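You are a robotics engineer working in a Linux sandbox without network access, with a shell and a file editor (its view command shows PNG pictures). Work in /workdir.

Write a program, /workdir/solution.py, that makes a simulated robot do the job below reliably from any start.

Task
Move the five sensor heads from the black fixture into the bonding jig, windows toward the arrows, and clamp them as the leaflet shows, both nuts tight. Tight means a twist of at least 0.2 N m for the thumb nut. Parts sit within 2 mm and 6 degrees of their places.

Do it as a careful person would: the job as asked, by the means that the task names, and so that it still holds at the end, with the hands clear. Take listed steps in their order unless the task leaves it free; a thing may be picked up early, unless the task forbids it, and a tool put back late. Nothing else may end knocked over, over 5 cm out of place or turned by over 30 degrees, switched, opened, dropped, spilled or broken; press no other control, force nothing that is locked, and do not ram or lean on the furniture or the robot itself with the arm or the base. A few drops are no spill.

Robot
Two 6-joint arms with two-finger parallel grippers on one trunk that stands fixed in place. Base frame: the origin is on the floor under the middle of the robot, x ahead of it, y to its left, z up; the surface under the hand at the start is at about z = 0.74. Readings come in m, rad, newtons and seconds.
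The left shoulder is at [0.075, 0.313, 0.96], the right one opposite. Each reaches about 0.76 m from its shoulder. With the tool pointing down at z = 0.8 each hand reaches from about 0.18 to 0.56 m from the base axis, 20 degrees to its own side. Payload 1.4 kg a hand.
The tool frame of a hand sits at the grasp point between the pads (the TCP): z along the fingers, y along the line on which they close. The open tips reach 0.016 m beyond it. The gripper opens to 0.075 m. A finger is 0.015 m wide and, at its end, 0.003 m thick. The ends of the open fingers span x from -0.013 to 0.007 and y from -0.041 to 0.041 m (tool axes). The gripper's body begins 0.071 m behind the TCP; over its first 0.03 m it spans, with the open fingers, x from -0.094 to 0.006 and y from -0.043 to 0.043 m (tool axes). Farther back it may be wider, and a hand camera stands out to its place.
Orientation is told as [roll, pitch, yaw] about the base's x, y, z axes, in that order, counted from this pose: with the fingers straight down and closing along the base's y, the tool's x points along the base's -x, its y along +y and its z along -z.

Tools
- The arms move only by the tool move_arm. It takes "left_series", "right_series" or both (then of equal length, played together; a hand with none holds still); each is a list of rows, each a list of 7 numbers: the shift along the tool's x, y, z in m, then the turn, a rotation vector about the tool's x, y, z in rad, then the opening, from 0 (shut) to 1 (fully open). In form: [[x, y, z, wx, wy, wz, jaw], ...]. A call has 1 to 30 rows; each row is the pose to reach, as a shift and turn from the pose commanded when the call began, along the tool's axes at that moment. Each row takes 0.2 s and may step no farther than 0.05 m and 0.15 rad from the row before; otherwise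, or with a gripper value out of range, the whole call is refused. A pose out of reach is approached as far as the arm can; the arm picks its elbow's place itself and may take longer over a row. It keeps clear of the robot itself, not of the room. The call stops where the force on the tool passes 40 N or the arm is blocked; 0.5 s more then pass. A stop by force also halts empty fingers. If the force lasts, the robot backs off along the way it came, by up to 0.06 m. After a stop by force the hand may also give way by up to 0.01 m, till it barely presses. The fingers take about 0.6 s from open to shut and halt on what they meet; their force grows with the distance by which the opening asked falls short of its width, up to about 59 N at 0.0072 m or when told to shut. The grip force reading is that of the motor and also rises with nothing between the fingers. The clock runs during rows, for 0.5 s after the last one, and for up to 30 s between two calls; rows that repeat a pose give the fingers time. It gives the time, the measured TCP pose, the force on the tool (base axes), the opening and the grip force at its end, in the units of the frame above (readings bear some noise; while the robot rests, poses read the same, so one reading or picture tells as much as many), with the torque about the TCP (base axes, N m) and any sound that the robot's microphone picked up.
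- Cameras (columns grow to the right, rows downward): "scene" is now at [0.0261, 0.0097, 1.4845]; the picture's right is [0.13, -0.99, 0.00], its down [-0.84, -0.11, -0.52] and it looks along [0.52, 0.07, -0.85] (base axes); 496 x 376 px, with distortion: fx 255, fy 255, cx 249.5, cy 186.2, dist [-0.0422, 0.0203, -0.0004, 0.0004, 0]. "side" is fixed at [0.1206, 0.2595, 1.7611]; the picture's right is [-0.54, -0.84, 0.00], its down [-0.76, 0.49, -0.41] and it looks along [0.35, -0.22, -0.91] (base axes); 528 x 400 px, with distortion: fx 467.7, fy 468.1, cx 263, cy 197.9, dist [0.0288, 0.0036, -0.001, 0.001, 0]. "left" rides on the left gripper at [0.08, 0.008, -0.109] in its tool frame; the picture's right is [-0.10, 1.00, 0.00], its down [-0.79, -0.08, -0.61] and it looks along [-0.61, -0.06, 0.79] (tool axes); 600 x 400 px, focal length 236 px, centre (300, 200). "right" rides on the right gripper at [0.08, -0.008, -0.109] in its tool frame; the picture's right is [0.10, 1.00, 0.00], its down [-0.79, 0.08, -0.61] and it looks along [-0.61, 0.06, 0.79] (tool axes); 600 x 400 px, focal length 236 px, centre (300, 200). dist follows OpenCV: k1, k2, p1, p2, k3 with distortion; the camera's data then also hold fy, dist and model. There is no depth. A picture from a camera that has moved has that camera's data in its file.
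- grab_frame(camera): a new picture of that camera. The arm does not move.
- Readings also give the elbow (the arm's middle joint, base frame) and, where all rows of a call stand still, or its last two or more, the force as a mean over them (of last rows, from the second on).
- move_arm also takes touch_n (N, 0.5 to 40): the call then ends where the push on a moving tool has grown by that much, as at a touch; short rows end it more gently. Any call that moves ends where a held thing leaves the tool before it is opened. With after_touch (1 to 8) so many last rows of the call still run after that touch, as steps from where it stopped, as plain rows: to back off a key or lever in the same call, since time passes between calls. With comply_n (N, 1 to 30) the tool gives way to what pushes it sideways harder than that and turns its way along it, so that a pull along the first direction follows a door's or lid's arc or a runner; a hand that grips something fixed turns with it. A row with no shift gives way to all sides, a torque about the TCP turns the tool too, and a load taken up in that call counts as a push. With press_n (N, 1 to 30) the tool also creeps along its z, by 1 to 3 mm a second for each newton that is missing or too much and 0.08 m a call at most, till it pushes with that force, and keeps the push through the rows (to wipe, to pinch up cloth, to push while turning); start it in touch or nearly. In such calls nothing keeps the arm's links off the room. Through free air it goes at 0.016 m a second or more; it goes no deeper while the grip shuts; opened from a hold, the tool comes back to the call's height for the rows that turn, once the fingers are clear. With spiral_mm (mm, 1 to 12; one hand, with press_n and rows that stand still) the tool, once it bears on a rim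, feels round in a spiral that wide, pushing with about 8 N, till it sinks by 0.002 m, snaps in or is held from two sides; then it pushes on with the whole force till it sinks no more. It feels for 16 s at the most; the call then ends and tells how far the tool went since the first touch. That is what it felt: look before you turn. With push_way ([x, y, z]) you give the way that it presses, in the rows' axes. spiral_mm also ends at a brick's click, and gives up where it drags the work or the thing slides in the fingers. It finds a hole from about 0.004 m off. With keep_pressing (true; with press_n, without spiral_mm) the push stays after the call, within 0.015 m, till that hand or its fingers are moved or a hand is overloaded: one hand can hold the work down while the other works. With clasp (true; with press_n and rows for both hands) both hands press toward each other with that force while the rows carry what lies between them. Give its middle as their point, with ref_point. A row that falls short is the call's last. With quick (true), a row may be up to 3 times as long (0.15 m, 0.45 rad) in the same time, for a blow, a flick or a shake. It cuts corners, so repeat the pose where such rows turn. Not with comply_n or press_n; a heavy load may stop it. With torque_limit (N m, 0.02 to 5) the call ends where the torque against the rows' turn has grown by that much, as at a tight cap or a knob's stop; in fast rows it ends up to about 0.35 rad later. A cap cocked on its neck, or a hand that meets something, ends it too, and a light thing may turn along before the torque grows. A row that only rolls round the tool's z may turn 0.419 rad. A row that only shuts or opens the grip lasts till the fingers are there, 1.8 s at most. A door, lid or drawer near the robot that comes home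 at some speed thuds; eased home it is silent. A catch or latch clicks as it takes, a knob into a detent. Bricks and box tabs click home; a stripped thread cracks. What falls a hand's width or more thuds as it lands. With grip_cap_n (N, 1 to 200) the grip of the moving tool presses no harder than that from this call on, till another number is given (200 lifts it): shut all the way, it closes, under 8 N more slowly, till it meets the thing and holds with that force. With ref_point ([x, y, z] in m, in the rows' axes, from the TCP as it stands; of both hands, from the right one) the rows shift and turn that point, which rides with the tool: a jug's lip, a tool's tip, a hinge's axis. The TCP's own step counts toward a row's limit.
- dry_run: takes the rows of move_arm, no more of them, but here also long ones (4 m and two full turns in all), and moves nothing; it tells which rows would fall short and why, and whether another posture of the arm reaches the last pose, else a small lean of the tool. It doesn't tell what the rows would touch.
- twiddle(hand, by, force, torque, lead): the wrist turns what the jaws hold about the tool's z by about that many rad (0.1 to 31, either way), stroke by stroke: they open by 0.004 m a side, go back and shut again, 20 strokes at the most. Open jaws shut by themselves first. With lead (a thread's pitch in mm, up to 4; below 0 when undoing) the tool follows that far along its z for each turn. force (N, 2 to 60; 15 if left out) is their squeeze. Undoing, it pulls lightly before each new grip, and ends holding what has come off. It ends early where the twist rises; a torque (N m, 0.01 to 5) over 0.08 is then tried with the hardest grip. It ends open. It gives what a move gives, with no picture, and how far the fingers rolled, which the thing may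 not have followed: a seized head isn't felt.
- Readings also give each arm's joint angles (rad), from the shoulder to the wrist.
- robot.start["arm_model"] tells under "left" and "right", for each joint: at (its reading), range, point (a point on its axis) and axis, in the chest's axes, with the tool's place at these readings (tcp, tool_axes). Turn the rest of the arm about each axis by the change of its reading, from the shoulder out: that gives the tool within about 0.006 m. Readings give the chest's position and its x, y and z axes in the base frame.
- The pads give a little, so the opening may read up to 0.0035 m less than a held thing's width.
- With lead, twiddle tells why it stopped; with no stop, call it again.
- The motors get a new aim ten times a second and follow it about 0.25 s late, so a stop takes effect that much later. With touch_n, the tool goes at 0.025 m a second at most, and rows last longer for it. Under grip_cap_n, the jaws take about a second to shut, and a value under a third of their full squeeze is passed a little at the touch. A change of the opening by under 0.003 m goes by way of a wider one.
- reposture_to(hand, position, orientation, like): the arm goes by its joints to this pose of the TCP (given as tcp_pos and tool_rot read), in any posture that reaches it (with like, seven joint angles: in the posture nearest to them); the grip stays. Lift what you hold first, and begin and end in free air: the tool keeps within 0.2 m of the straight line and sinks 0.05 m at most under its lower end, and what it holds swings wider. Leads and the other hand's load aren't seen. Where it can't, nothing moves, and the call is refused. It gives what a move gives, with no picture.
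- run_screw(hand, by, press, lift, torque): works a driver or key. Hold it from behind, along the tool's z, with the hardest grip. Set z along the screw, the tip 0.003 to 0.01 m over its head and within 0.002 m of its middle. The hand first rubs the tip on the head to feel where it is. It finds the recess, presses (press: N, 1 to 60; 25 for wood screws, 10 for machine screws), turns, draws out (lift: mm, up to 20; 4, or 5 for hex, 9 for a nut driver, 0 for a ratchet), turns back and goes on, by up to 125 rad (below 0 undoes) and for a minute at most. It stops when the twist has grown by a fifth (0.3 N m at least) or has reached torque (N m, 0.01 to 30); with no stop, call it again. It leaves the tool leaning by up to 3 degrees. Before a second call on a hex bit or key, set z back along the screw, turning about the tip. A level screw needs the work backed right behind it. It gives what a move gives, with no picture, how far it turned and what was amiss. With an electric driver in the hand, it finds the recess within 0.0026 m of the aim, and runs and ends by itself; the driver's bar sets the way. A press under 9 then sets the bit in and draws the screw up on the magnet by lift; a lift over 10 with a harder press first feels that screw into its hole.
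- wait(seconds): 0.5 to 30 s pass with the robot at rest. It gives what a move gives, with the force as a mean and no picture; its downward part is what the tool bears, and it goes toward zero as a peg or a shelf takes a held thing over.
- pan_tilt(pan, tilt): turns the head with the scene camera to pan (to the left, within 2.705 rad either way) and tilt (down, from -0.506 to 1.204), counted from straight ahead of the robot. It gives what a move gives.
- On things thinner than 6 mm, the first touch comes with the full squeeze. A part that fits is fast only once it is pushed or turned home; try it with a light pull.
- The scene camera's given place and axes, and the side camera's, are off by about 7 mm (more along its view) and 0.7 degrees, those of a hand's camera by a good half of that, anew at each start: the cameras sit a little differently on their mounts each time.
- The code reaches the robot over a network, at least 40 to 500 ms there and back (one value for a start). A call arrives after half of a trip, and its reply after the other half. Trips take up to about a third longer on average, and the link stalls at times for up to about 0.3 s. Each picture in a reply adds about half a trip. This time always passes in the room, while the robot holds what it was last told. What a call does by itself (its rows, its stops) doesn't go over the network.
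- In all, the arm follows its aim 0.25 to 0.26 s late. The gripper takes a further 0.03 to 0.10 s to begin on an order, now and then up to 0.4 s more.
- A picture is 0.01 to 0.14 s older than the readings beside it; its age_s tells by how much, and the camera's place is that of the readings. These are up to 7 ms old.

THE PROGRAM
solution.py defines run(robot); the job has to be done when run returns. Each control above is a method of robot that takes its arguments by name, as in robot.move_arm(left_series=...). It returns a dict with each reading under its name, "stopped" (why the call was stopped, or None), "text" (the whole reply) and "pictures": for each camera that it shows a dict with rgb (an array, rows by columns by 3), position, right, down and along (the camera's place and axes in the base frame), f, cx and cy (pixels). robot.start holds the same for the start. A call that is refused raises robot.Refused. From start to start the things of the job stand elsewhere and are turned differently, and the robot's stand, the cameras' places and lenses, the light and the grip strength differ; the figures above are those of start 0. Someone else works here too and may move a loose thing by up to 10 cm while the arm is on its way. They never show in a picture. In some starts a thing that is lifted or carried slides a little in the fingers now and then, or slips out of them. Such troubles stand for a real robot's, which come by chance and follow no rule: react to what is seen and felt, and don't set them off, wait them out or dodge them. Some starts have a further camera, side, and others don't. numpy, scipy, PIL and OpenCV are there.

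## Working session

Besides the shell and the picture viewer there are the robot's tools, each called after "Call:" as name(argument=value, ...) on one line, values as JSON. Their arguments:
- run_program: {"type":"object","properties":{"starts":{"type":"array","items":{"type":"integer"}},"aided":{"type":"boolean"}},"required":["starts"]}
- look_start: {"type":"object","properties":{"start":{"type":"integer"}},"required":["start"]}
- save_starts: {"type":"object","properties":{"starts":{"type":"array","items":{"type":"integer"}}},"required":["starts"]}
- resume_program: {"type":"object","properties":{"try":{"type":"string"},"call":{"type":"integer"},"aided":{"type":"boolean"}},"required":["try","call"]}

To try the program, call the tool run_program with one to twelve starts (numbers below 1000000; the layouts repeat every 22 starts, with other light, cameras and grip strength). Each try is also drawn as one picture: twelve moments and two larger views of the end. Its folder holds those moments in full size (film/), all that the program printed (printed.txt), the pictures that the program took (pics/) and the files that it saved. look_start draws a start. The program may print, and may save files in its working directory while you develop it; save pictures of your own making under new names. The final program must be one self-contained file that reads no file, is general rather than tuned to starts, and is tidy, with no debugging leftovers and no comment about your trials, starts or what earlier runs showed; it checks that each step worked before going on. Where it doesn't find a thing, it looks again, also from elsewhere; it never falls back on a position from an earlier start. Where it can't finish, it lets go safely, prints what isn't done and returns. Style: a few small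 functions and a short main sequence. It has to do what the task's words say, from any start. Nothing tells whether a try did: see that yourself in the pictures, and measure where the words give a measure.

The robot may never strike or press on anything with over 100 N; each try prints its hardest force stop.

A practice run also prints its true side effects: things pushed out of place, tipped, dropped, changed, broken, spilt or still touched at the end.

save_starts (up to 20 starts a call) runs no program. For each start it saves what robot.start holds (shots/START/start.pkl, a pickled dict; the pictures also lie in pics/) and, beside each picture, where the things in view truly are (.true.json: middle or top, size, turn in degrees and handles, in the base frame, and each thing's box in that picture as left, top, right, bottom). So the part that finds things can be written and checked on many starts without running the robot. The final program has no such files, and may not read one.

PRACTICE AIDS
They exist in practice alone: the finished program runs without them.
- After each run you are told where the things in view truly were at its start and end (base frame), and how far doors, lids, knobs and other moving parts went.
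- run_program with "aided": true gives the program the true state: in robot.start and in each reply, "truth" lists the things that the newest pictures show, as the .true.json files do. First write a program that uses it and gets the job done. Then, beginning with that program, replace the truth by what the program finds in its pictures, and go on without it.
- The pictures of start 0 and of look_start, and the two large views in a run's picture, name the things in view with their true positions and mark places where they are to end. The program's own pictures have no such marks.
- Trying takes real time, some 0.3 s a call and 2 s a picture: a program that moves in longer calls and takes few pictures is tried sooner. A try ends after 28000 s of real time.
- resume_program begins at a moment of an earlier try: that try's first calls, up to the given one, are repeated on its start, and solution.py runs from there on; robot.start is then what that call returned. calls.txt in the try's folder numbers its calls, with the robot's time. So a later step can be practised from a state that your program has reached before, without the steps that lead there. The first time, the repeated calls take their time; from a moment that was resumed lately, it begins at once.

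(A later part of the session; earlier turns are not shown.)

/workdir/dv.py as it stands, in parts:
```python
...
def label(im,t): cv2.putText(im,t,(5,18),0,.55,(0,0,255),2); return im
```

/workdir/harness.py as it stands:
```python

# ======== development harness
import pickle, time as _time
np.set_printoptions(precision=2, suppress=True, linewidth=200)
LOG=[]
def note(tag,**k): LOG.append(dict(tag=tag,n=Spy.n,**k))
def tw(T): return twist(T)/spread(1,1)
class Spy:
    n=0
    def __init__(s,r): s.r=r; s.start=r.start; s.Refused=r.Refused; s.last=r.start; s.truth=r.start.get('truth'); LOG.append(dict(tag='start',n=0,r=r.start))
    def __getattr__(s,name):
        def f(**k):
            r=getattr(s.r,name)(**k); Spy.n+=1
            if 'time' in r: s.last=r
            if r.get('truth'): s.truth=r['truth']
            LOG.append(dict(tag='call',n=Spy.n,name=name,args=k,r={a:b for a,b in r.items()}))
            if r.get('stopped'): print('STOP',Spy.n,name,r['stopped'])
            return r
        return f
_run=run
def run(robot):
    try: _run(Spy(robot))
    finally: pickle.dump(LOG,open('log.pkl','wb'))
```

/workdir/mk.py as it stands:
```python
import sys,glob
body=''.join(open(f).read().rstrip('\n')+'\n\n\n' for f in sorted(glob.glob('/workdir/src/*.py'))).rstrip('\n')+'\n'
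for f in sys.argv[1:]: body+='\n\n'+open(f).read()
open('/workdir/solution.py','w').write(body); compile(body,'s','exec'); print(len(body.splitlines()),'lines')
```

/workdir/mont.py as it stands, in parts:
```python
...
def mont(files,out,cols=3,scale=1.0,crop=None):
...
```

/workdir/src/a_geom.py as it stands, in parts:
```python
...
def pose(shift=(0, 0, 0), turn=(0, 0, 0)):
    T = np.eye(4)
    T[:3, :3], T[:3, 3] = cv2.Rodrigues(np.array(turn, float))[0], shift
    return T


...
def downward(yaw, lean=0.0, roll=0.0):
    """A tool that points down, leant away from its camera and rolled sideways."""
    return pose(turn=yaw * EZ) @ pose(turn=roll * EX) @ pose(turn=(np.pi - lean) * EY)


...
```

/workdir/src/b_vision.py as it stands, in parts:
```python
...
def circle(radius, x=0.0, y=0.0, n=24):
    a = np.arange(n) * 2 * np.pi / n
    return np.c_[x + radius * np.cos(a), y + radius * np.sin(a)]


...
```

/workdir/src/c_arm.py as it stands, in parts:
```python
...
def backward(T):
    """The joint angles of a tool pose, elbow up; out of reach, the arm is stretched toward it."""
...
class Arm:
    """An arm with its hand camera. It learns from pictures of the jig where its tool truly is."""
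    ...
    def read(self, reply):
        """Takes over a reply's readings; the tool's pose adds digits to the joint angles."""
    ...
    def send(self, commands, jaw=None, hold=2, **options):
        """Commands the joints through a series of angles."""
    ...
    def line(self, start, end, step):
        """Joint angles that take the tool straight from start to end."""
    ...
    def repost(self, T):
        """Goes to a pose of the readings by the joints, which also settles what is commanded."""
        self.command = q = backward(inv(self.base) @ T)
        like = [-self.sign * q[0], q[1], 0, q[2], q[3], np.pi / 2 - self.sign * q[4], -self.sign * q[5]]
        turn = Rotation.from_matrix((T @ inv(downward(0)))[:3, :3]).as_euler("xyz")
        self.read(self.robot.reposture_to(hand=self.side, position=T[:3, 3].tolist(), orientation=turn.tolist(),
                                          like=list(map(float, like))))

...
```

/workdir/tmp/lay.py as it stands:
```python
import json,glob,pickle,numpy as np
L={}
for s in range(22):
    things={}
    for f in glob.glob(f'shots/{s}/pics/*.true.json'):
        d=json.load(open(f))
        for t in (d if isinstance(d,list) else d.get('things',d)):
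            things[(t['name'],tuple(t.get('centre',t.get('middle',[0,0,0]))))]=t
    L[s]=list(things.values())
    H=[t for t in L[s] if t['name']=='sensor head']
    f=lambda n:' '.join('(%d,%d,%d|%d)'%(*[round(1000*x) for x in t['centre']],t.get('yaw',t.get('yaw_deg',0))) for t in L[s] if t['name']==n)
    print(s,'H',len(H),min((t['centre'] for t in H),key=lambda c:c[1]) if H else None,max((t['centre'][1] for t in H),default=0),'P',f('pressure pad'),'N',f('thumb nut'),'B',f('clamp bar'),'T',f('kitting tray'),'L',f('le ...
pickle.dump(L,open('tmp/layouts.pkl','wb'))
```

View /workdir/start0/pics/000_scene.png

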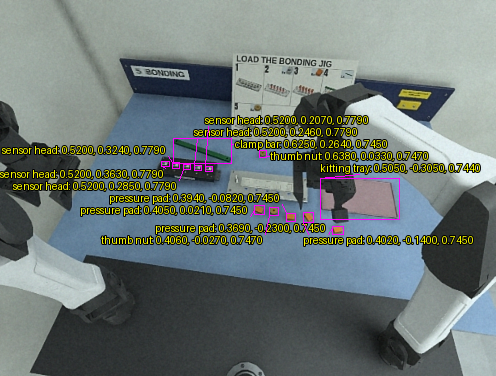

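View /workdir/start0/pics/000_side.png

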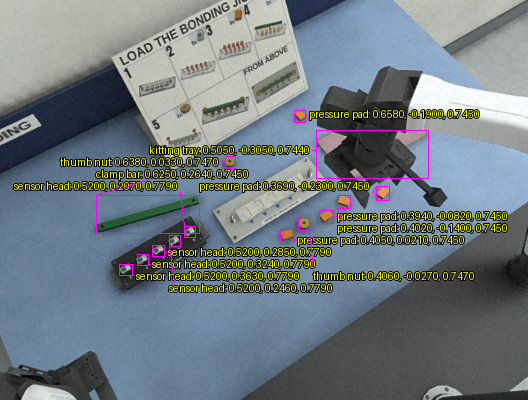

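```bash
cd /workdir && python3 tmp/lay.py | head -150; ls runs/008_start0 runs/008_start0/pics | head -40; cat vis0.py | head -60; cat mont.py
```

```text
0 H 5 [0.52, 0.207, 0.779] 0.363 P (369,-230,745|-71) (394,-82,745|91) (405,21,745|-106) (658,-190,745|4) (402,-140,745|-145) N (638,33,747|29) (406,-27,747|-137) B (625,264,745|75) T (505,-305,744|-90) L 
1 H 5 [0.57, 0.207, 0.779] 0.363 P (440,2,745|-19) (704,-29,745|-81) (461,-247,745|63) (545,-223,749|83) (560,-366,749|-46) N (661,-126,747|128) (384,-114,747|-159) B (648,38,745|-85) T (575,-321,744|-92) L 
2 H 5 [0.52, 0.307, 0.779] 0.463 P (265,-96,745|159) (620,82,745|-101) (583,-45,745|147) (635,-6,745|130) (312,-1,745|-102) N (673,-181,747|-60) (340,86,747|134) B (363,324,745|-92) T (505,-205,744|-90) L 
3 H 5 [0.529, 0.174, 0.757] 0.363 P (376,-1,745|119) (686,-162,745|-143) (319,-207,745|70) (644,-191,745|-83) (348,-116,745|149) N (452,-261,751|59) (526,-461,747|-22) B (593,-35,745|-83) T (505,-305,744|-90) L (734,104,873|-91)
4 H 5 [0.52, 0.357, 0.779] 0.513 P (694,-198,745|-131) (403,237,745|153) (485,-132,749|-157) (462,-97,749|-75) (423,-60,749|-151) N (411,-13,751|110) (355,-40,751|137) B (579,62,745|-91) T (387,-73,744|-57) L 
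5 H 5 [0.52, 0.257, 0.779] 0.413 P (590,-431,745|108) (404,148,745|165) (276,-274,745|-132) (385,-34,745|-1) (357,-348,745|132) N (636,-109,747|93) (564,-213,751|-51) B (623,184,745|-64) T (505,-255,744|-90) L 
6 H 5 [0.52, 0.257, 0.779] 0.413 P (396,-339,745|-30) (610,-173,749|152) (470,-326,749|-136) (391,21,745|-77) (397,-460,745|-18) N (621,-35,747|123) (298,-77,747|-16) B (675,332,745|29) T (523,-250,744|-112) L 
7 H 5 [0.52, 0.157, 0.779] 0.313 P (434,-109,745|44) (617,-183,745|-133) (382,-75,745|116) (289,-415,745|41) (599,-258,745|25) N (645,-127,747|-20) (459,-303,751|-61) B (336,-134,745|-89) T (505,-355,744|-90) L 
8 H 5 [0.57, 0.207, 0.779] 0.363 P (454,44,745|177) (450,-73,745|167) (707,-119,745|0) (374,-405,745|7) (388,-151,745|178) N (506,-301,751|40) (711,-218,747|-130) B (632,133,745|-93) T (554,-278,744|-93) L 
9 H 5 [0.52, 0.257, 0.779] 0.413 P (597,31,745|116) (317,-273,745|116) (619,-59,745|92) (496,-206,749|-166) (575,-356,749|-158) N (527,-425,749|71) (512,-254,751|34) B (382,132,745|85) T (517,-293,744|-84) L 
10 H 5 [0.52, 0.157, 0.779] 0.313 P (388,-442,745|-102) (457,-304,749|-56) (531,-216,745|85) (262,-160,745|116) (640,-211,745|33) N (397,-140,747|179) (382,14,747|-57) B (581,-63,745|-97) T (506,-374,744|-91) L (720,36,873|-90)
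11 H 5 [0.52, 0.257, 0.779] 0.413 P (385,46,745|173) (585,-31,745|-141) (404,-396,745|17) (315,-65,745|102) (659,-171,745|-106) N (537,-352,751|158) (526,-409,747|161) B (641,-12,745|-84) T (505,-255,744|-90) L 
12 H 5 [0.52, 0.257, 0.779] 0.413 P (361,28,745|15) (582,-62,745|-137) (575,-346,749|-150) (673,-153,745|-138) (365,-83,745|21) N (304,-155,747|136) (463,-437,747|-81) B (631,18,745|-87) T (526,-263,744|-90) L 
13 H 5 [0.52, 0.307, 0.779] 0.463 P (356,81,745|-117) (638,-152,745|-143) (608,-14,745|9) (339,2,745|39) (628,-75,745|124) N (622,66,747|80) (353,-165,747|141) B (617,212,745|69) T (505,-205,744|-90) L 
14 H 5 [0.52, 0.257, 0.779] 0.413 P (527,-187,749|-62) (506,-352,749|-15) (368,-22,745|137) (602,-439,745|164) (350,-320,745|9) N (369,100,747|119) (610,-77,747|-38) B (641,107,745|-80) T (505,-255,744|-90) L 
15 H 5 [0.57, 0.257, 0.779] 0.413 P (440,-444,745|139) (549,-364,749|7) (416,-260,745|54) (402,-117,745|119) (413,-10,745|-166) N (658,14,747|16) (707,-264,747|114) B (428,233,745|55) T (555,-255,744|-90) L 
16 H 5 [0.52, 0.207, 0.779] 0.363 P (429,-362,745|-23) (588,-156,745|-95) (455,-305,745|12) (664,-13,745|111) (400,-141,745|-90) N (357,-79,747|24) (574,-257,751|125) B (302,88,745|76) T (541,-353,744|-90) L 
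17 H 5 [0.52, 0.257, 0.779] 0.413 P (372,107,745|-169) (661,-153,745|16) (343,-99,745|165) (319,-286,745|56) (397,-52,745|-158) N (462,-280,751|-90) (634,-84,747|-48) B (610,142,745|-97) T (505,-255,744|-90) L 
18 H 5 [0.52, 0.207, 0.779] 0.363 P (365,41,745|176) (317,-356,745|-83) (381,-93,745|-91) (543,-326,749|49) (362,-308,745|152) N (654,-194,747|-31) (394,-38,747|74) B (633,95,745|77) T (525,-325,744|-88) L 
19 H 5 [0.52, 0.207, 0.779] 0.363 P (652,-391,745|-35) (396,-319,745|177) (411,49,745|45) (354,-23,745|-36) (490,-337,749|-122) N (313,-221,747|-15) (292,-282,747|-18) B (639,-109,745|87) T (505,-305,744|-90) L 
20 H 5 [0.52, 0.257, 0.779] 0.413 P (415,-31,745|-151) (586,-106,745|-14) (318,-89,745|-93) (633,-151,745|166) (538,-203,749|64) N (524,-337,751|24) (299,-329,747|78) B (610,117,745|-81) T (505,-255,744|-90) L 
21 H 5 [0.52, 0.257, 0.779] 0.413 P (390,41,745|-79) (350,-308,745|-68) (504,-251,749|-156) (407,-377,745|51) (350,-370,745|-83) N (721,-189,747|-104) (298,-22,747|-160) B (607,102,745|-94) T (532,-281,744|-90) L 
runs/008_start0:
calls.txt
film
film.png
log.pkl
pics
printed.txt
solution.py

runs/008_start0/pics:
000_left.json
000_left.png
000_right.json
000_right.png
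000_scene.json
000_scene.png
000_side.json
000_side.png
005_right.json
005_right.png
007_right.json
007_right.png
010_right.json
010_right.png
012_right.json
012_right.png
015_right.json
015_right.png
017_right.json
017_right.png
023_left.json
023_left.png
025_left.json
025_left.png
028_left.json
028_left.png
030_left.json
030_left.png
033_left.json
033_left.png
import sys; sys.path.insert(0,'/workdir')
from lib0 import *
import cv2
from mont import mont
def camT(pic):
    R=np.array([pic['right'],pic['down'],pic['along']]).T
    u,_,v=np.linalg.svd(R); T=np.eye(4); T[:3,:3]=u@v; T[:3,3]=pic['position']; return T
def proj(pic,T,X):
    c=(np.asarray(X)-T[:3,3])@T[:3,:3]
    x,y=c[...,0]/c[...,2],c[...,1]/c[...,2]
    if 'dist' in pic:
        k1,k2,p1,p2,k3=pic['dist']; r=x*x+y*y; g=1+r*(k1+r*(k2+r*k3))
        x,y=x*g+2*p1*x*y+p2*(r+2*x*x),y*g+p1*(r+2*y*y)+2*p2*x*y
    return np.stack([pic['cx']+pic['f']*x,pic['cy']+pic.get('fy',pic['f'])*y],-1)
def rect(pic,T,x0,x1,y0,y1,z,res,interp=cv2.INTER_CUBIC):
    # picture: up = +x, left = +y
    X,Y=np.meshgrid(np.arange(x1,x0,-res),np.arange(y1,y0,-res),indexing='ij')
    uv=proj(pic,T,np.stack([X,Y,X*0+z],-1)).astype(np.float32)
    return cv2.remap(pic['rgb'][...,::-1].copy(),uv[...,0],uv[...,1],interp)

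from scipy.optimize import least_squares
def se3(v):
    T=np.eye(4); T[:3,:3]=rot(v[3:]); T[:3,3]=v[:3]; return T
def inv(T): return np.linalg.inv(T)
def app(T,X): return np.asarray(X)@T[:3,:3].T+T[:3,3]
def prep(pic):
    rgb=pic['rgb'].astype(np.float32); f=np.log(rgb+12)
    pic['blue']=f[...,2]-f[...,0]; pic['lum']=rgb@np.float32([.3,.59,.11]); pic['f3']=rgb
    return pic
def poly(P,step,closed=True,trim=0.0):
    P=np.array(P,float); X=[];D=[]
    for a,b in zip(P,np.roll(P,-1,0) if closed else P[1:]):
        L=np.linalg.norm(b-a); n=step if isinstance(step,int) else max(1,int(L/step))
        t=trim/L+(1-2*trim/L)*(np.arange(n)+.5)/n
        X.append(a+t[:,None]*(b-a)); D.append(np.tile((b-a)/L,(n,1)))
    return np.vstack(X),np.vstack(D)
def rectp(x0,x1,y0,y1,z): return [[x0,y0,z],[x1,y0,z],[x1,y1,z],[x0,y1,z]]
def normals(pic,T,X,D):
    u=proj(pic,T,X); t=proj(pic,T,X+1e-4*D)-u; t/=np.linalg.norm(t,axis=1)[:,None]
    return u,np.stack([-t[:,1],t[:,0]],1),t   # outward for a counter-clockwise outline seen from above
def profiles(img,u,n,t,r,w=1):
    s=np.arange(-r-1,r+1.01,.5); acc=0
    for k in range(-w,w+1):
        g=(u[:,None]+s[None,:,None]*n[:,None]+k*t[:,None]).astype(np.float32)
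        acc=acc+cv2.remap(img,g[...,0],g[...,1],cv2.INTER_CUBIC,borderMode=cv2.BORDER_REPLICATE)
    return s,acc/(2*w+1)
def find_edges(img,u,n,t,r,sign=0,w=1):
    s,P=profiles(img,u,n,t,r,w)
    G=P[:,2:]-P[:,:-2]; s=s[1:-1]
    G=np.linalg.norm(G,axis=2) if G.ndim==3 else (np.abs(G) if np.all(sign==0) else G*np.reshape(sign,(-1,1)))
    pk=(G[:,1:-1]>=G[:,:-2])&(G[:,1:-1]>G[:,2:])
    sc=G[:,1:-1]*pk*np.exp(-.5*(s[1:-1]/r)**2)
    i=sc.argmax(1)+1; k=np.arange(len(u)); a,b,c=G[k,i-1],G[k,i],G[k,i+1]
    off=s[i]+.25*(a-c)/np.minimum(a-2*b+c,-1e-6)
    return off,np.where(sc.max(1)>0,b,0)
def inside(pic,u,m=4):
    h,w=pic['rgb'].shape[:2]
    return (u[:,0]>m)&(u[:,0]<w-m)&(u[:,1]>m)&(u[:,1]<h-m)
def at(img,u):
    return img[np.clip(u[:,1].round().astype(int),0,img.shape[0]-1),np.clip(u[:,0].round().astype(int),0,img.shape[1]-1)]
import sys,cv2,numpy as np,os
def mont(files,out,cols=3,scale=1.0,crop=None):
    ims=[]
    for f in files:
        im=cv2.imread(f) if isinstance(f,str) else f
        if crop: im=im[crop[1]:crop[3],crop[0]:crop[2]]
        im=cv2.resize(im,None,fx=scale,fy=scale,interpolation=cv2.INTER_CUBIC)
        if isinstance(f,str): cv2.putText(im,os.path.basename(f)[:-4],(5,18),0,0.6,(0,0,255),2)
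        ims.append(im)
    h=max(i.shape[0] for i in ims); w=max(i.shape[1] for i in ims)
    ims=[cv2.copyMakeBorder(i,0,h-i.shape[0],0,w-i.shape[1],0) for i in ims]
    while len(ims)%cols: ims.append(ims[0]*0)
    cv2.imwrite(out,np.vstack([np.hstack(ims[i:i+cols]) for i in range(0,len(ims),cols)]))
if __name__=='__main__':
    import argparse
    a=argparse.ArgumentParser(); a.add_argument('files',nargs='+'); a.add_argument('-o',default='tmp/m.png'); a.add_argument('-c',type=int,default=3); a.add_argument('-s',type=float,default=1); a.add_argument('--crop',type=int,nargs=4)
    a=a.parse_args(); mont(a.files,a.o,a.c,a.s,a.crop)
```

```bash
cd /workdir && cat > probes_p5.py <<'EOF'
def run(robot):
    L=Arm(robot,'left'); L.repost(pose((.46,.1,.86))@downward(-.4,.4))
    q0=L.command.copy(); rec=[]
    for d,n in ((1,45),(-1,80),(1,60)):
        for i in range(n):
            L.send([L.command+d*.0015],hold=0); rec.append((L.command.copy(),L.q.copy(),robot.last['time']))
    note('ramp',rec=rec); rec=[]
    for i in range(4):
        L.read(robot.wait(seconds=2)); rec.append((L.command.copy(),L.q.copy(),robot.last['time']))
    note('wait',rec=rec)
EOF
python3 mk.py probes_p5.py harness.py
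```

```text
516 lines
```

Call:
run_program(starts=[0,12], aided=true)

```text
start 0: the program ran to its end; ended at 198 s after 190 calls; force stops 0; side effects: none; picture: runs/009_start0/film.png
truly, at the start (base frame, m): sensor head middle [0.52, 0.363, 0.779], turned -90.0 degrees; pressure pad middle [0.369, -0.23, 0.745], turned -71.0 degrees; sensor head middle [0.52, 0.324, 0.779], turned -90.0 degrees; pressure pad middle [0.394, -0.082, 0.745], turned 91.0 degrees; sensor head middle [0.52, 0.285, 0.779], turned -90.0 degrees; pressure pad middle [0.405, 0.021, 0.745], turned -106.0 degrees; sensor head middle [0.52, 0.246, 0.779], turned -90.0 degrees; pressure pad middle [0.658, -0.19, 0.745], turned 4.0 degrees; sensor head middle [0.52, 0.207, 0.779], turned -90.0 degrees; pressure pad middle [0.402, -0.14, 0.745], turned -145.0 degrees; clamp bar middle [0.625, 0.264, 0.745], turned 75.0 degrees; thumb nut middle [0.638, 0.033, 0.747], turned 29.0 degrees; thumb nut middle [0.406, -0.027, 0.747], turned -137.0 degrees; kitting tray middle [0.505, -0.305, 0.744], turned -90.0 degrees
truly, at the end (base frame, m): sensor head middle [0.52, 0.363, 0.779], turned -90.0 degrees; pressure pad middle [0.369, -0.23, 0.745], turned -71.0 degrees; sensor head middle [0.52, 0.324, 0.779], turned -90.0 degrees; pressure pad middle [0.394, -0.082, 0.745], turned 91.0 degrees; sensor head middle [0.52, 0.285, 0.779], turned -90.0 degrees; pressure pad middle [0.405, 0.021, 0.745], turned -106.0 degrees; sensor head middle [0.52, 0.246, 0.779], turned -90.0 degrees; pressure pad middle [0.658, -0.19, 0.745], turned 4.0 degrees; sensor head middle [0.52, 0.207, 0.779], turned -90.0 degrees; pressure pad middle [0.402, -0.14, 0.745], turned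 -145.0 degrees; clamp bar middle [0.625, 0.264, 0.745], turned 75.0 degrees; thumb nut middle [0.638, 0.033, 0.747], turned 29.0 degrees; thumb nut middle [0.406, -0.027, 0.747], turned -137.0 degrees; kitting tray middle [0.505, -0.305, 0.744], turned -90.0 degrees; leaflet middle [0.802, -0.044, 0.873], turned -87.0 degrees

start 12: the program ran to its end; ended at 202 s after 190 calls; force stops 0; side effects: none; picture: runs/009_start12/film.png
truly, at the start (base frame, m): sensor head middle [0.52, 0.413, 0.779], turned -90.0 degrees; pressure pad middle [0.361, 0.028, 0.745], turned 15.0 degrees; sensor head middle [0.52, 0.374, 0.779], turned -90.0 degrees; pressure pad middle [0.582, -0.062, 0.745], turned -137.0 degrees; sensor head middle [0.52, 0.335, 0.779], turned -90.0 degrees; pressure pad middle [0.575, -0.346, 0.749], turned -150.0 degrees; sensor head middle [0.52, 0.296, 0.779], turned -90.0 degrees; pressure pad middle [0.673, -0.153, 0.745], turned -138.0 degrees; sensor head middle [0.52, 0.257, 0.779], turned -90.0 degrees; pressure pad middle [0.365, -0.083, 0.745], turned 21.0 degrees; clamp bar middle [0.631, 0.018, 0.745], turned -87.0 degrees; thumb nut middle [0.304, -0.155, 0.747], turned 136.0 degrees; thumb nut middle [0.463, -0.437, 0.747], turned -81.0 degrees; kitting tray middle [0.526, -0.263, 0.744], turned -90.0 degrees
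truly, at the end (base frame, m): sensor head middle [0.52, 0.413, 0.779], turned -90.0 degrees; pressure pad middle [0.361, 0.028, 0.745], turned 15.0 degrees; sensor head middle [0.52, 0.374, 0.779], turned -90.0 degrees; pressure pad middle [0.582, -0.062, 0.745], turned -137.0 degrees; sensor head middle [0.52, 0.335, 0.779], turned -90.0 degrees; pressure pad middle [0.575, -0.346, 0.749], turned -150.0 degrees; sensor head middle [0.52, 0.296, 0.779], turned -90.0 degrees; pressure pad middle [0.673, -0.153, 0.745], turned -138.0 degrees; sensor head middle [0.52, 0.257, 0.779], turned -90.0 degrees; pressure pad middle [0.365, -0.083, 0.745], turned 21.0 degrees; clamp bar middle [0.631, 0.018, 0.745], turned -87.0 degrees; thumb nut middle [0.304, -0.155, 0.747], turned 136.0 degrees; thumb nut middle [0.463, -0.437, 0.747], turned -81.0 degrees; leaflet middle [0.799, 0.118, 0.873], turned -94.0 degrees; kitting tray middle [0.526, -0.263, 0.744], turned -90.0 degrees
```

```bash
cd /workdir && grep -n "def plot" -A25 vis0.py; cat > tmp/r1.py <<'EOF'
exec(open('dv.py').read())
from vis0 import plot
S=[]
for s in (0,12):
    LOG=pickle.load(open(f'runs/009_start{s}/log.pkl','rb'))
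    rec=[l for l in LOG if l['tag']=='ramp'][0]['rec']
    C=np.array([r[0] for r in rec]); Q=np.array([r[1] for r in rec])
    np.savez(f'tmp/ramp{s}.npz',C=C,Q=Q)
    for j in range(6): S.append((s,j,C[:,j]-C[0,j],Q[:,j]-C[0,j]))
    w=[l for l in LOG if l['tag']=='wait'][0]['rec']
    print(np.array([r[1]-Q[-1] for r in w])*1000)
ims=[]
for s,j,c,q in S:
    im=np.full((330,520,3),255,np.uint8)
    for k in range(-100,101,10): cv2.line(im,(0,int(165-k*2)),(520,int(165-k*2)),(225,225,225),1)
    for y,col in((c,(200,150,0)),(q,(0,0,255))):
        for i,v in enumerate(y): cv2.circle(im,(int(i*2.8),int(165-(v-.008)*2000)),1,col,-1)
    ims.append(label(im,f'start {s} J{j+1}'))
mont(ims,'tmp/a.png',3)
EOF
python3 tmp/r1.py
```

```text
82:def plot(series,out,size=(500,380),cols=3):
83-    ims=[]
84-    for title,sets in series:
85-        im=np.full((size[1],size[0],3),255,np.uint8)
86-        X=np.concatenate([s[0] for s in sets]);Y=np.concatenate([s[1] for s in sets])
87-        x0,x1,y0,y1=X.min(),X.max()+1e-9,Y.min(),Y.max()+1e-9
88-        f=lambda x,y:(int(40+(x-x0)/(x1-x0)*(size[0]-55)),int(size[1]-25-(y-y0)/(y1-y0)*(size[1]-50)))
89-        def ticks(a,b):
90-            st=10**np.floor(np.log10((b-a)/3)); st*=1 if (b-a)/st<8 else (2 if (b-a)/st<16 else 5)
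91-            return np.arange(np.ceil(a/st)*st,b,st)
92-        for x in ticks(x0,x1): cv2.line(im,f(x,y0),f(x,y1),(220,)*3); cv2.putText(im,'%g'%round(x,6),(f(x,y0)[0]-10,size[1]-8),0,.38,0)
93-        for y in ticks(y0,y1): cv2.line(im,f(x0,y),f(x1,y),(220,)*3); cv2.putText(im,'%g'%round(y,6),(2,f(x0,y)[1]+4),0,.38,0)
94-        for s,c in zip(sets,[(255,0,0),(0,0,255),(0,150,0),(0,150,200),(200,0,200),(0,0,0)]):
95-            for x,y in zip(*s): cv2.circle(im,f(x,y),2,c,-1)
96-        cv2.putText(im,title,(45,15),0,.5,0); ims.append(im)
97-    mont(ims,out,cols)
[[ 0.9203  0.9653  0.0703  0.9601  0.1616 -0.5974]
 [ 1.5958  1.2427  1.4983  0.6737  0.1127 -0.2425]
 [ 2.3147  1.858   1.1857  2.2017  1.1182  0.121 ]
 [ 3.324   1.9796  1.2615  2.4347  1.5013  1.0274]]
[[ 3.8269  2.8603 -0.1106  0.6484  2.9519 -1.1136]
 [ 4.3511  3.463   0.3456  1.0703  3.1233 -0.8926]
 [ 5.6588  4.1608  0.9534  1.4534  4.0601 -0.2044]
 [ 5.9619  5.009   1.0224  1.4931  4.0222 -0.0338]]
```

View /workdir/tmp/a.png

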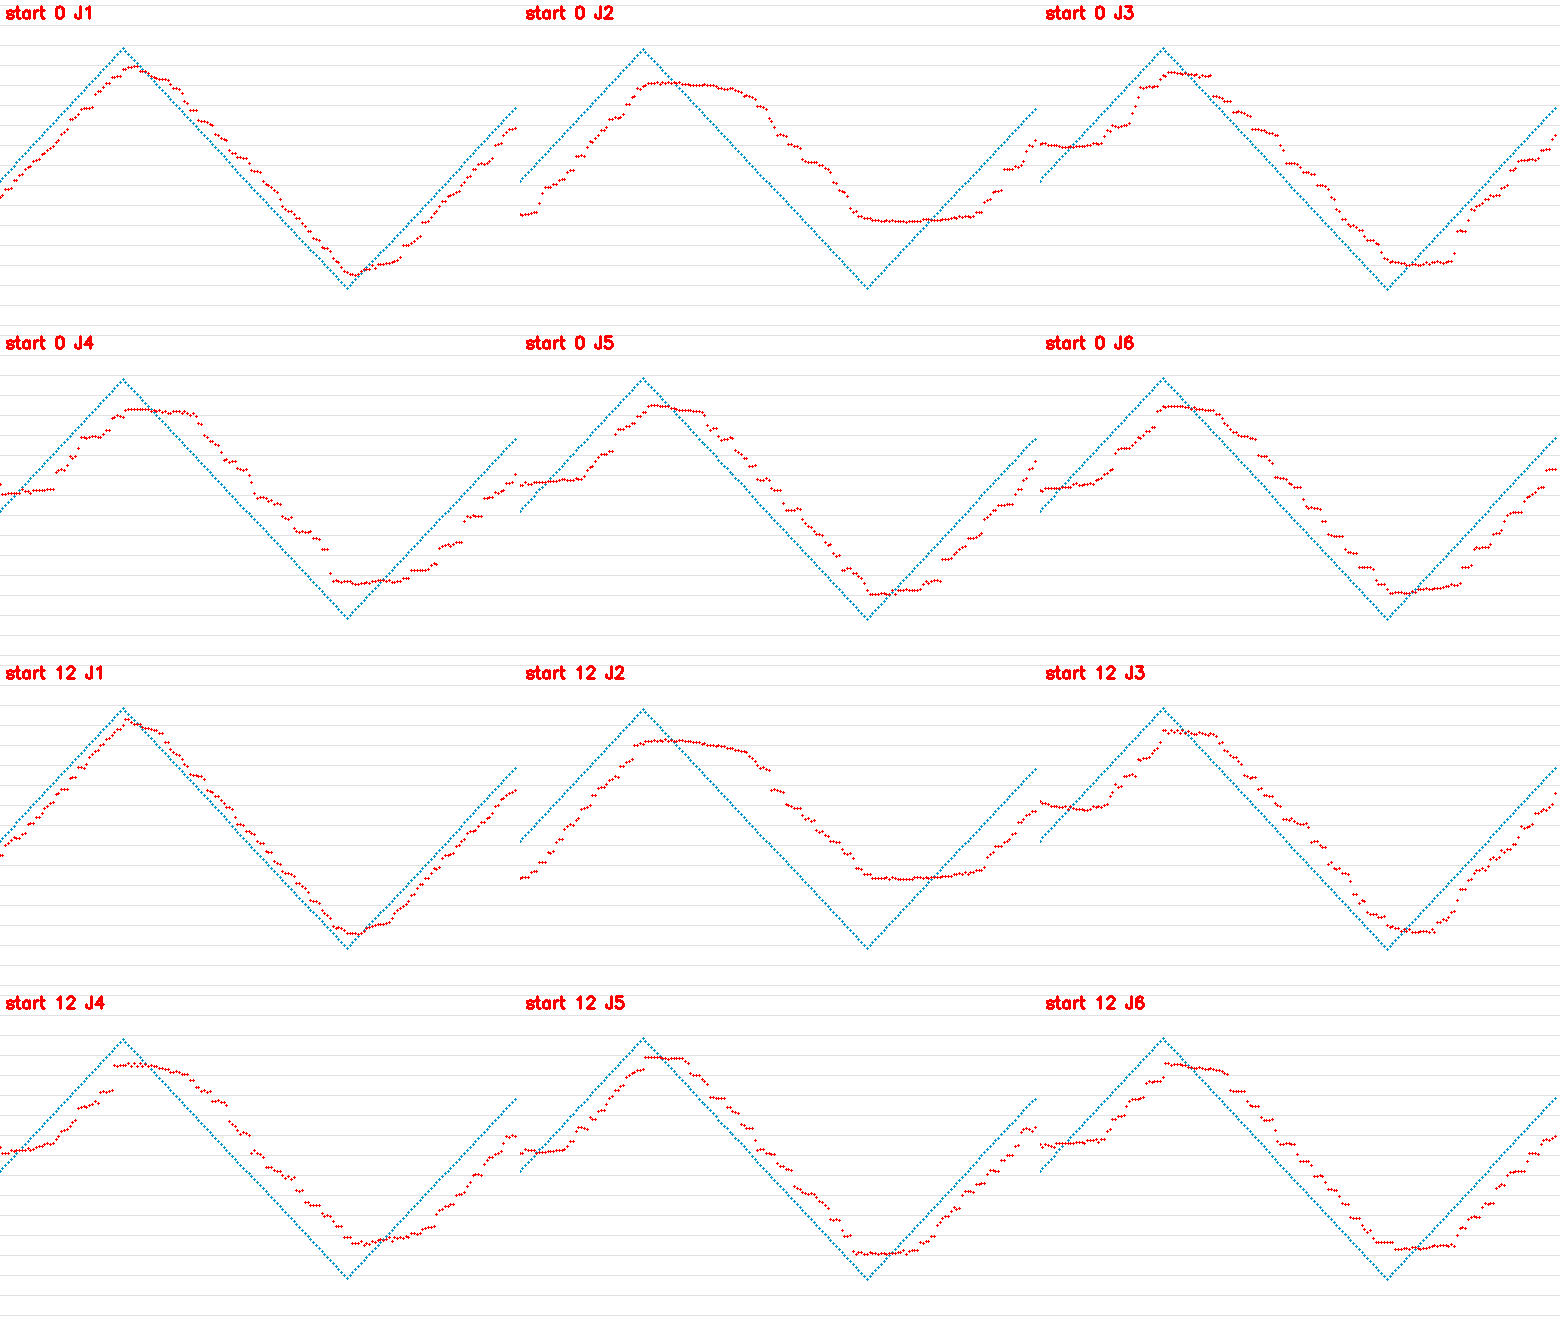

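```bash
cd /workdir && cat > probes_p5.py <<'EOF'
def run(robot):
    L=Arm(robot,'left'); L.repost(pose((.46,.1,.86))@downward(-.4,.4))
    rng=np.random.default_rng(1); MID=np.array([0,-6,-5,0,-2,0])*1e-3
    K=np.array([7,26,13,14,13,13])*1e-3
    m=np.array([0,0,0,1,1,1.]); t0=_time.time()
    L.send([L.q+MID])
    for name in 'ABCD':
        for i in range(16):
            q0=L.q.copy(); g=q0+m*rng.uniform(-.005,.005,6); w=np.sign(g-q0)*m
            back=g+MID-w*(K+.02); fwd=g+MID+w*K
            rows={'A':[back,fwd],'B':[back,back,(back+fwd)/2,fwd],'C':[back,back,g+MID+w*K*.2,g+MID+w*K*.5,g+MID+w*K*.8,fwd],'D':[back,back,fwd,fwd,g+MID]}[name]
            L.send(rows,hold=1); note('roll',name=name,q0=q0,g=g,w=w,q=L.q.copy())
    print(_time.time()-t0,robot.last['time'])
    for amp in (18,22,26,30,34):
        for i in range(8):
            q0=L.q.copy(); w=m*(1 if i<4 else -1)
            L.send([q0+MID+w*amp*1e-3,q0+MID],hold=0); note('pulse',amp=amp,w=w,d=L.q-q0)
    m=np.array([0,1,0,0,0,0.])
    for amp in (36,42,48,54):
        for i in range(8):
            q0=L.q.copy(); w=m*(1 if i<4 else -1)
            L.send([q0+MID+w*amp*1e-3,q0+MID],hold=0); note('pulse',amp=amp,w=w,d=L.q-q0)
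    for n in (1,3,8):
        for i in range(6):
            q0=L.q.copy(); w=m*(1 if i%2==0 else -1)
            L.send(np.linspace(q0+MID+w*K,q0+MID+w*(K+.02),n+1)[1:],hold=2); note('down',n_=n,w=w,d=L.q-q0)
            q0=L.q.copy(); L.send([L.q+MID]); note('relax',d=L.q-q0)
    t0=_time.time(); robot.wait(seconds=20); print('wait',_time.time()-t0)
EOF
python3 mk.py probes_p5.py harness.py
```

```text
534 lines
```

Call:
run_program(starts=[0,12], aided=true)

```text
start 0: the program ran to its end; ended at 290 s after 175 calls; force stops 0; side effects: none; picture: runs/010_start0/film.png
truly, at the start (base frame, m): sensor head middle [0.52, 0.363, 0.779], turned -90.0 degrees; pressure pad middle [0.369, -0.23, 0.745], turned -71.0 degrees; sensor head middle [0.52, 0.324, 0.779], turned -90.0 degrees; pressure pad middle [0.394, -0.082, 0.745], turned 91.0 degrees; sensor head middle [0.52, 0.285, 0.779], turned -90.0 degrees; pressure pad middle [0.405, 0.021, 0.745], turned -106.0 degrees; sensor head middle [0.52, 0.246, 0.779], turned -90.0 degrees; pressure pad middle [0.658, -0.19, 0.745], turned 4.0 degrees; sensor head middle [0.52, 0.207, 0.779], turned -90.0 degrees; pressure pad middle [0.402, -0.14, 0.745], turned -145.0 degrees; clamp bar middle [0.625, 0.264, 0.745], turned 75.0 degrees; thumb nut middle [0.638, 0.033, 0.747], turned 29.0 degrees; thumb nut middle [0.406, -0.027, 0.747], turned -137.0 degrees; kitting tray middle [0.505, -0.305, 0.744], turned -90.0 degrees
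truly, at the end (base frame, m): sensor head middle [0.52, 0.363, 0.779], turned -90.0 degrees; pressure pad middle [0.369, -0.23, 0.745], turned -71.0 degrees; sensor head middle [0.52, 0.324, 0.779], turned -90.0 degrees; pressure pad middle [0.394, -0.082, 0.745], turned 91.0 degrees; sensor head middle [0.52, 0.285, 0.779], turned -90.0 degrees; pressure pad middle [0.405, 0.021, 0.745], turned -106.0 degrees; sensor head middle [0.52, 0.246, 0.779], turned -90.0 degrees; pressure pad middle [0.658, -0.19, 0.745], turned 4.0 degrees; sensor head middle [0.52, 0.207, 0.779], turned -90.0 degrees; pressure pad middle [0.402, -0.14, 0.745], turned -145.0 degrees; clamp bar middle [0.625, 0.264, 0.745], turned 75.0 degrees; thumb nut middle [0.638, 0.033, 0.747], turned 29.0 degrees; thumb nut middle [0.406, -0.027, 0.747], turned -137.0 degrees; kitting tray middle [0.505, -0.305, 0.744], turned -90.0 degrees; leaflet middle [0.802, -0.044, 0.873], turned -87.0 degrees
44.574421405792236 121.7
wait 5.934356689453125

start 12: the program ran to its end; ended at 293 s after 175 calls; force stops 0; side effects: none; picture: runs/010_start12/film.png
truly, at the start (base frame, m): sensor head middle [0.52, 0.413, 0.779], turned -90.0 degrees; pressure pad middle [0.361, 0.028, 0.745], turned 15.0 degrees; sensor head middle [0.52, 0.374, 0.779], turned -90.0 degrees; pressure pad middle [0.582, -0.062, 0.745], turned -137.0 degrees; sensor head middle [0.52, 0.335, 0.779], turned -90.0 degrees; pressure pad middle [0.575, -0.346, 0.749], turned -150.0 degrees; sensor head middle [0.52, 0.296, 0.779], turned -90.0 degrees; pressure pad middle [0.673, -0.153, 0.745], turned -138.0 degrees; sensor head middle [0.52, 0.257, 0.779], turned -90.0 degrees; pressure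 pad middle [0.365, -0.083, 0.745], turned 21.0 degrees; clamp bar middle [0.631, 0.018, 0.745], turned -87.0 degrees; thumb nut middle [0.304, -0.155, 0.747], turned 136.0 degrees; thumb nut middle [0.463, -0.437, 0.747], turned -81.0 degrees; kitting tray middle [0.526, -0.263, 0.744], turned -90.0 degrees
truly, at the end (base frame, m): sensor head middle [0.52, 0.413, 0.779], turned -90.0 degrees; pressure pad middle [0.361, 0.028, 0.745], turned 15.0 degrees; sensor head middle [0.52, 0.374, 0.779], turned -90.0 degrees; pressure pad middle [0.582, -0.062, 0.745], turned -137.0 degrees; sensor head middle [0.52, 0.335, 0.779], turned -90.0 degrees; pressure pad middle [0.575, -0.346, 0.749], turned -150.0 degrees; sensor head middle [0.52, 0.296, 0.779], turned -90.0 degrees; pressure pad middle [0.673, -0.153, 0.745], turned -138.0 degrees; sensor head middle [0.52, 0.257, 0.779], turned -90.0 degrees; pressure pad middle [0.365, -0.083, 0.745], turned 21.0 degrees; clamp bar middle [0.631, 0.018, 0.745], turned -87.0 degrees; thumb nut middle [0.304, -0.155, 0.747], turned 136.0 degrees; thumb nut middle [0.463, -0.437, 0.747], turned -81.0 degrees; kitting tray middle [0.526, -0.263, 0.744], turned -90.0 degrees; leaflet middle [0.799, 0.118, 0.873], turned -94.0 degrees
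44.61241149902344 122.8
wait 5.776128530502319
```

```bash
cd /workdir; cat > tmp/r2.py <<'EOF'
exec(open('dv.py').read())
np.set_printoptions(precision=1)
for s in (0,12):
    LOG=pickle.load(open(f'runs/010_start{s}/log.pkl','rb')); print('start',s)
    for name in 'ABCD':
        R=[l for l in LOG if l['tag']=='roll' and l['name']==name]
        e=np.array([(l['q']-l['g'])*np.where(l['w']==0,1,l['w']) for l in R])*1000
        print(name,'mean',e.mean(0),'sd',e.std(0))
    for amp in (18,22,26,30,34):
        R=[l for l in LOG if l['tag']=='pulse' and l['amp']==amp]; d=np.array([l['d'] for l in R])*1000
        print(amp,d[:,3],d[:,4],d[:,5])
    for amp in (36,42,48,54):
        R=[l for l in LOG if l['tag']=='pulse' and l['amp']==amp]; d=np.array([l['d'] for l in R])*1000
        print(amp,d[:,1],d[:,2],d[:,3])
    for n in (1,3,8):
        R=[l for l in LOG if l['tag']=='down' and l['n_']==n]; d=np.array([l['d'] for l in R])*1000
        print('down',n,d[:,1],d[:,2],d[:,3])
    print('relax',np.array([l['d'] for l in LOG if l['tag']=='relax']).std(0)*1000)
EOF
python3 tmp/r2.py
```

```text
start 0
A mean [-0.  -0.1 -0.1 -1.4 -1.5 -1.7] sd [1.  0.4 0.5 3.3 1.4 1.5]
B mean [-0.1 -0.1 -0.2 -4.7 -3.  -1.8] sd [1.  0.3 0.4 3.5 3.  2.1]
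C mean [ 0.1 -0.1 -0.2 -1.6 -1.8 -2.4] sd [0.9 0.4 0.8 4.  2.7 2.3]
D mean [ 0.1 -0.2 -0.1 -4.9 -5.  -5.7] sd [1.3 0.5 0.6 4.6 1.4 1.6]
18 [ 0.3  0.1  1.5  0.  -0.6  0.   0.   0. ] [-0.8 -0.   0.4  1.8 -2.3 -0.  -0.   0.4] [-1.3  0.   0.2  0.7 -2.1  0.   0.   1.4]
22 [ 0.5 -0.5  0.2  0.1  0.1  0.  -0.4 -0.6] [ 0.   1.9  1.5 -0.  -0.2  0.  -0.1  0.1] [-0.2  0.4 -0.2  0.1 -0.7 -0.2 -0.4  0.5]
26 [ 1.3 -0.7  0.   0.8 -0.1  0.1 -0.7  0.1] [ 1.7  2.   2.1  2.7 -0.2  0.  -1.   0. ] [ 1.  -0.1  0.9  1.1 -1.1 -0.1 -0.2 -0.1]
30 [ 2.   3.4  3.3  2.1 -1.4  0.  -2.  -0.3] [ 3.6  2.7  4.1  3.5 -0.6 -2.8 -0.6  0.3] [ 1.6  0.8  3.6  4.7 -1.7 -2.6  0.2  0.3]
34 [ 6.6  2.3 -0.1  4.9 -2.7 -4.  -3.5 -3.5] [ 6.7  5.   4.1  5.4 -3.4 -3.  -2.5 -2.4] [ 5.3  4.8  4.3  4.6 -3.7 -3.7 -3.4 -1.1]
36 [ 0.5  2.5  1.7 -0.2 -0.1 -0.1 -0.4 -0.8] [-0.7 -0.4 -0.4 -0.  -0.7 -0.1  0.   0.4] [ 0.6 -0.4  0.1  0.1 -0.2  0.1  0.3 -0. ]
42 [ 0.8  0.   0.2  0.3 -3.5 -2.6 -0.3 -0.4] [-0.5  0.  -0.   0.1  0.4 -0.5 -0.3  0.1] [-0.   0.  -0.2 -0.2 -0.3  0.7 -0.6  0. ]
48 [-0.   0.9  4.1  0.6 -3.9  0.2 -0.3 -3.8] [ 0.3 -0.  -0.3 -1.1 -0.3 -0.  -0.1 -0.2] [ 0.  -0.3  0.3  0.5 -0.5 -0.1  0.2 -0.3]
54 [  5.5   5.3   7.4   3.2  -3.9  -8.4 -11.6 -11.2] [ 0.1 -1.2 -0.8 -0.5 -1.  -0.2  0.9  0.9] [ 0.5 -0.1  1.6 -0.3  0.8  1.9 -0.9 -0.9]
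down 1 [ 15.9 -24.8  24.9 -11.7  27.7 -15.9] [ -0.9   0.7  -1.9 -10.9  -1.5   1.3] [ 0.8 -1.6  2.5  1.8  1.3 -2.7]
down 3 [ 19.6 -17.4  16.5 -21.8  21.2 -19.1] [-1.6  0.2 -1.3  1.1 -2.  -0.3] [ 2.1 -0.6  1.2 -1.   1.3 -0.6]
down 8 [ 19.2 -18.5  21.  -13.6  20.6 -19.3] [-1.1  0.2 -0.9  0.  -1.2 -0.2] [ 1.8 -1.3  1.  -0.2  0.8 -1.2]
relax [1.1 0.8 0.7 0.4 0.6 0.5]
start 12
A mean [ 0.  -0.1 -0.1 -3.4  0.3 -2.1] sd [0.7 0.4 0.7 2.6 2.9 2.2]
B mean [ 0.1 -0.  -0.3 -4.1 -0.5 -2.4] sd [0.8 0.5 0.4 4.3 2.5 2.5]
C mean [-0.1 -0.  -0.3 -2.8 -0.1 -2. ] sd [0.7 0.5 0.9 4.  2.7 1.9]
D mean [ 0.1 -0.1 -0.2 -6.3 -3.9 -6.1] sd [0.5 0.4 0.4 2.9 1.9 1.9]
18 [ 0.   1.  -0.5 -1.  -0.1  0.1  0.6 -0.6] [ 0.9  0.  -0.1 -0.1 -1.  -2.  -0.2 -1.5] [-0.4 -0.1 -0.1  0.5 -0.1 -0.2 -0.6 -0.1]
22 [ 1.1  0.6 -0.5 -0.1  0.1 -0.1  0.7 -0.5] [ 1.5  0.   0.   1.7 -1.4 -2.5 -1.  -2. ] [ 0.   0.2  0.2  0.2  0.5  0.5 -0.2 -0.2]
26 [ 0.5  0.2  3.   0.3 -0.3 -0.4 -0.4  0.5] [ 4.2  1.3  3.6  0.8 -4.2 -3.5 -4.  -3.4] [ 1.9  0.3  0.   0.6 -1.2 -1.3 -1.7  0.4]
30 [ 1.9 -0.4  1.7  0.6 -1.5 -0.7 -1.6 -0.3] [ 3.6  3.6  2.9  5.1 -6.5 -5.3 -7.2 -3.2] [ 0.6  0.4  1.3  2.7 -2.3 -3.1 -3.6 -0.7]
34 [ 2.8  1.   0.8  1.7 -2.7 -1.  -0.2 -1. ] [ 6.1  4.8  6.5  4.3 -7.6 -6.5 -5.5 -6.6] [ 4.6  1.7  2.6  2.1 -5.1 -3.1 -2.1 -3.5]
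36 [ 0.1  0.1 -0.  -0.1 -0.1  0.5 -0.1 -0.9] [-0.1 -0.8  0.4  0.1 -0.9 -1.  -0.2  1.1] [-0.   1.  -1.1  0.   1.2 -0.2  0.  -1. ]
42 [ 0.9 -0.  -0.3 -0.  -1.3 -0.2 -0.4  0.1] [-1.   0.5 -0.8  0.1  0.2  0.4 -0.1 -1.6] [ 1.1 -1.1  1.3  0.1 -0.4 -1.  -0.5  1.6]
48 [ 4.6  1.4  0.2  0.6 -1.3 -1.5 -2.1 -1.6] [-0.2 -0.3 -0.  -0.3 -0.3  0.4 -0.2  0. ] [ 0.6  0.1 -0.2 -0.2 -0.3 -0.3  0.5 -0.2]
54 [ 7.2  1.4  4.6  4.8 -5.5 -4.1 -7.8 -1.9] [ 0.6 -1.5  0.1 -1.4 -0.2  1.   0.8 -0.1] [-1.3  1.2  0.4  0.2  0.3 -0.9 -0.  -0.6]
down 1 [ 19.2 -27.5  17.2 -23.9  16.5 -22. ] [-3.3  2.9 -3.8  3.  -3.8  4.1] [ 3.3 -3.5  4.  -3.6  4.1 -4.5]
down 3 [ 18.3 -20.5  17.6 -23.6  16.7 -21.2] [-3.8  2.9 -3.6  4.3 -3.8  3.6] [ 3.6 -3.4  2.7 -4.1  3.2 -3.7]
down 8 [ 18.5 -17.3  17.8 -13.9  14.3 -15.6] [-3.7  2.9 -3.2  2.  -3.1  1.1] [ 3.8 -3.5  3.2 -2.8  2.9 -2.6]
relax [0.7 0.9 1.6 1.7 0.7 0.4]
```

```bash
cd /workdir && cat > tmp/r3.py <<'EOF'
exec(open('dv.py').read())
np.set_printoptions(precision=1)
LOG=pickle.load(open(f'runs/010_start12/log.pkl','rb'))
n0=[l for l in LOG if l['tag']=='down'][6]['n']
calls=[l for l in LOG if l['tag']=='call' and n0-1<=l['n']<n0+10]
a0=np.array(calls[0]['r']['left_joint angles']); base=pose((.06,.3,.96))
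def Tr(r): return pose(r['left_tcp_pos'],Rotation.from_euler('xyz',r['left_tool_rot']).as_rotvec())@downward(0)
q0=backward(inv(base)@Tr(calls[0]['r']))
for l in calls:
    r=l['r']; print((np.array(r['left_joint angles'])-a0)*1000,(backward(inv(base)@Tr(r))-q0)*1000,r['left_force'],r['left_wrist_torque'],r['left_elbow'])
print(calls[1]['r']['text'])
EOF
python3 tmp/r3.py
```

```text
[0. 0. 0. 0. 0. 0. 0.] [0. 0. 0. 0. 0. 0.] [-1.0, -0.2, -0.5] [-0.01, -0.03, 0.01] [0.1892, 0.2328, 1.1918]
[ 0. 18.  0. -4.  3.  0.  0.] [ 0.8 19.4 -5.8  5.6 -0.9  0.1] [-3.0, 1.2, 1.3] [0.01, 0.04, 0.0] [0.1932, 0.231, 1.1897]
[ 0. 16.  0. -4.  1.  0.  0.] [-0.2 18.8 -5.2  4.7 -1.4 -0.8] [-1.5, 2.1, -0.5] [-0.02, -0.01, -0.01] [0.1932, 0.231, 1.1897]
[ 0. -3.  0.  0. -2. -2.  0.] [ 1.3 -2.2 -2.   1.1  1.4 -0.6] [1.4, -0.2, -1.4] [-0.05, -0.04, 0.03] [0.1891, 0.233, 1.193]
[-2. -3.  0. -2.  0.  0.  0.] [ 1.2 -0.9 -4.5  3.5 -0.5 -0.7] [-0.3, 0.1, -1.6] [-0.02, 0.03, -0.03] [0.189, 0.2329, 1.1918]
[ 0. 14.  0. -6.  3.  0.  0.] [ 0.2 16.2 -6.7  4.8 -1.6 -0.3] [-3.2, 1.1, 1.0] [-0.04, 0.01, -0.02] [0.1931, 0.2309, 1.19]
[ 0. 14.  0. -4.  1.  0.  0.] [-0.3 16.3 -7.4  5.3 -0.8 -0.8] [-1.5, 0.1, -1.8] [-0.06, 0.0, -0.01] [0.1921, 0.2309, 1.1899]
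[  0. -10.   0.   0.  -2.  -2.   0.] [ 0.1 -8.9  0.6 -2.6  0.3 -1.4] [1.1, -0.4, -2.3] [-0.07, -0.02, -0.02] [0.188, 0.234, 1.193]
[ 0. -8.  0. -2.  0.  0.  0.] [ 0.3 -6.5 -3.3  1.1 -1.4 -1.2] [-0.8, 1.3, -1.6] [-0.04, -0.03, -0.01] [0.188, 0.234, 1.193]
[ 0.  9.  0. -6.  3.  0.  0.] [ 1.3  9.5 -6.1  3.6  0.1  1. ] [-2.8, 2.3, 0.4] [0.01, 0.01, 0.0] [0.191, 0.2318, 1.1909]
[ 0.  7.  0. -4.  1.  0.  0.] [ 0.7  9.9 -7.2  4.3 -0.1  0.4] [-1.8, 0.1, 0.1] [-0.03, -0.03, -0.03] [0.191, 0.2318, 1.1909]
time: 229.0
left_tcp_pos: [0.449, 0.1193, 0.872]
left_tool_rot: [0.101, -0.351, -0.379]
left_force: [-3.0, 1.2, 1.3]
left_mean force: [-2.25, 0.99, 1.04]
left_wrist_torque: [0.01, 0.04, 0.0]
left_finger_gap: 0.0749
left_finger_force: 0.0
left_joint angles: [0.478, 0.515, 0.0, 1.609, 0.677, 1.705, 0.094]
left_elbow: [0.1932, 0.231, 1.1897]
right_tcp_pos: [0.3009, -0.1399, 0.9751]
right_tool_rot: [0.01, 0.007, 0.012]
right_force: [0.7, -0.2, 0.0]
right_mean force: [-0.01, 0.28, 0.36]
right_wrist_torque: [0.02, -0.02, 0.0]
right_finger_gap: 0.0749
right_finger_force: 0.0
right_joint angles: [0.508, 0.211, 0.0, 1.613, 1.321, 1.559, 0.496]
right_elbow: [0.126, -0.263, 1.2181]
left joints allow a turn about the tool's z of: [2.094, -1.92]
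chest position: [-0.0001, 0.0001, 0.9599]
chest axes: [[1.0, 0.0, 0.0], [0.0, 1.0, 0.0], [0.0, 0.0, 1.0]]
head pan, tilt: [-0.04, 0.991]
```

```bash
cd /workdir && cat > tmp/r4.py <<'EOF'
exec(open('dv.py').read())
ims=[]
for s in (0,12):
    LOG=pickle.load(open(f'runs/008_start{s}/log.pkl','rb'))
    for side in ('right','left'):
        P=[l['r']['pictures'][side]['rgb'][140:230,190:410] for l in LOG if l['tag']=='call' and l['name']=='grab_frame' and l['args']['camera']==side][:6]
        if side=='right' and s==12: ims+=[p[...,::-1] for p in P]
        ims+=[np.mean(P,0).astype(np.uint8)[...,::-1],np.max(P,0)[...,::-1],np.median(P,0).astype(np.uint8)[...,::-1]]
mont(ims,'tmp/a.png',3,2.2)
EOF
python3 tmp/r4.py
```

```text
(no output)
```

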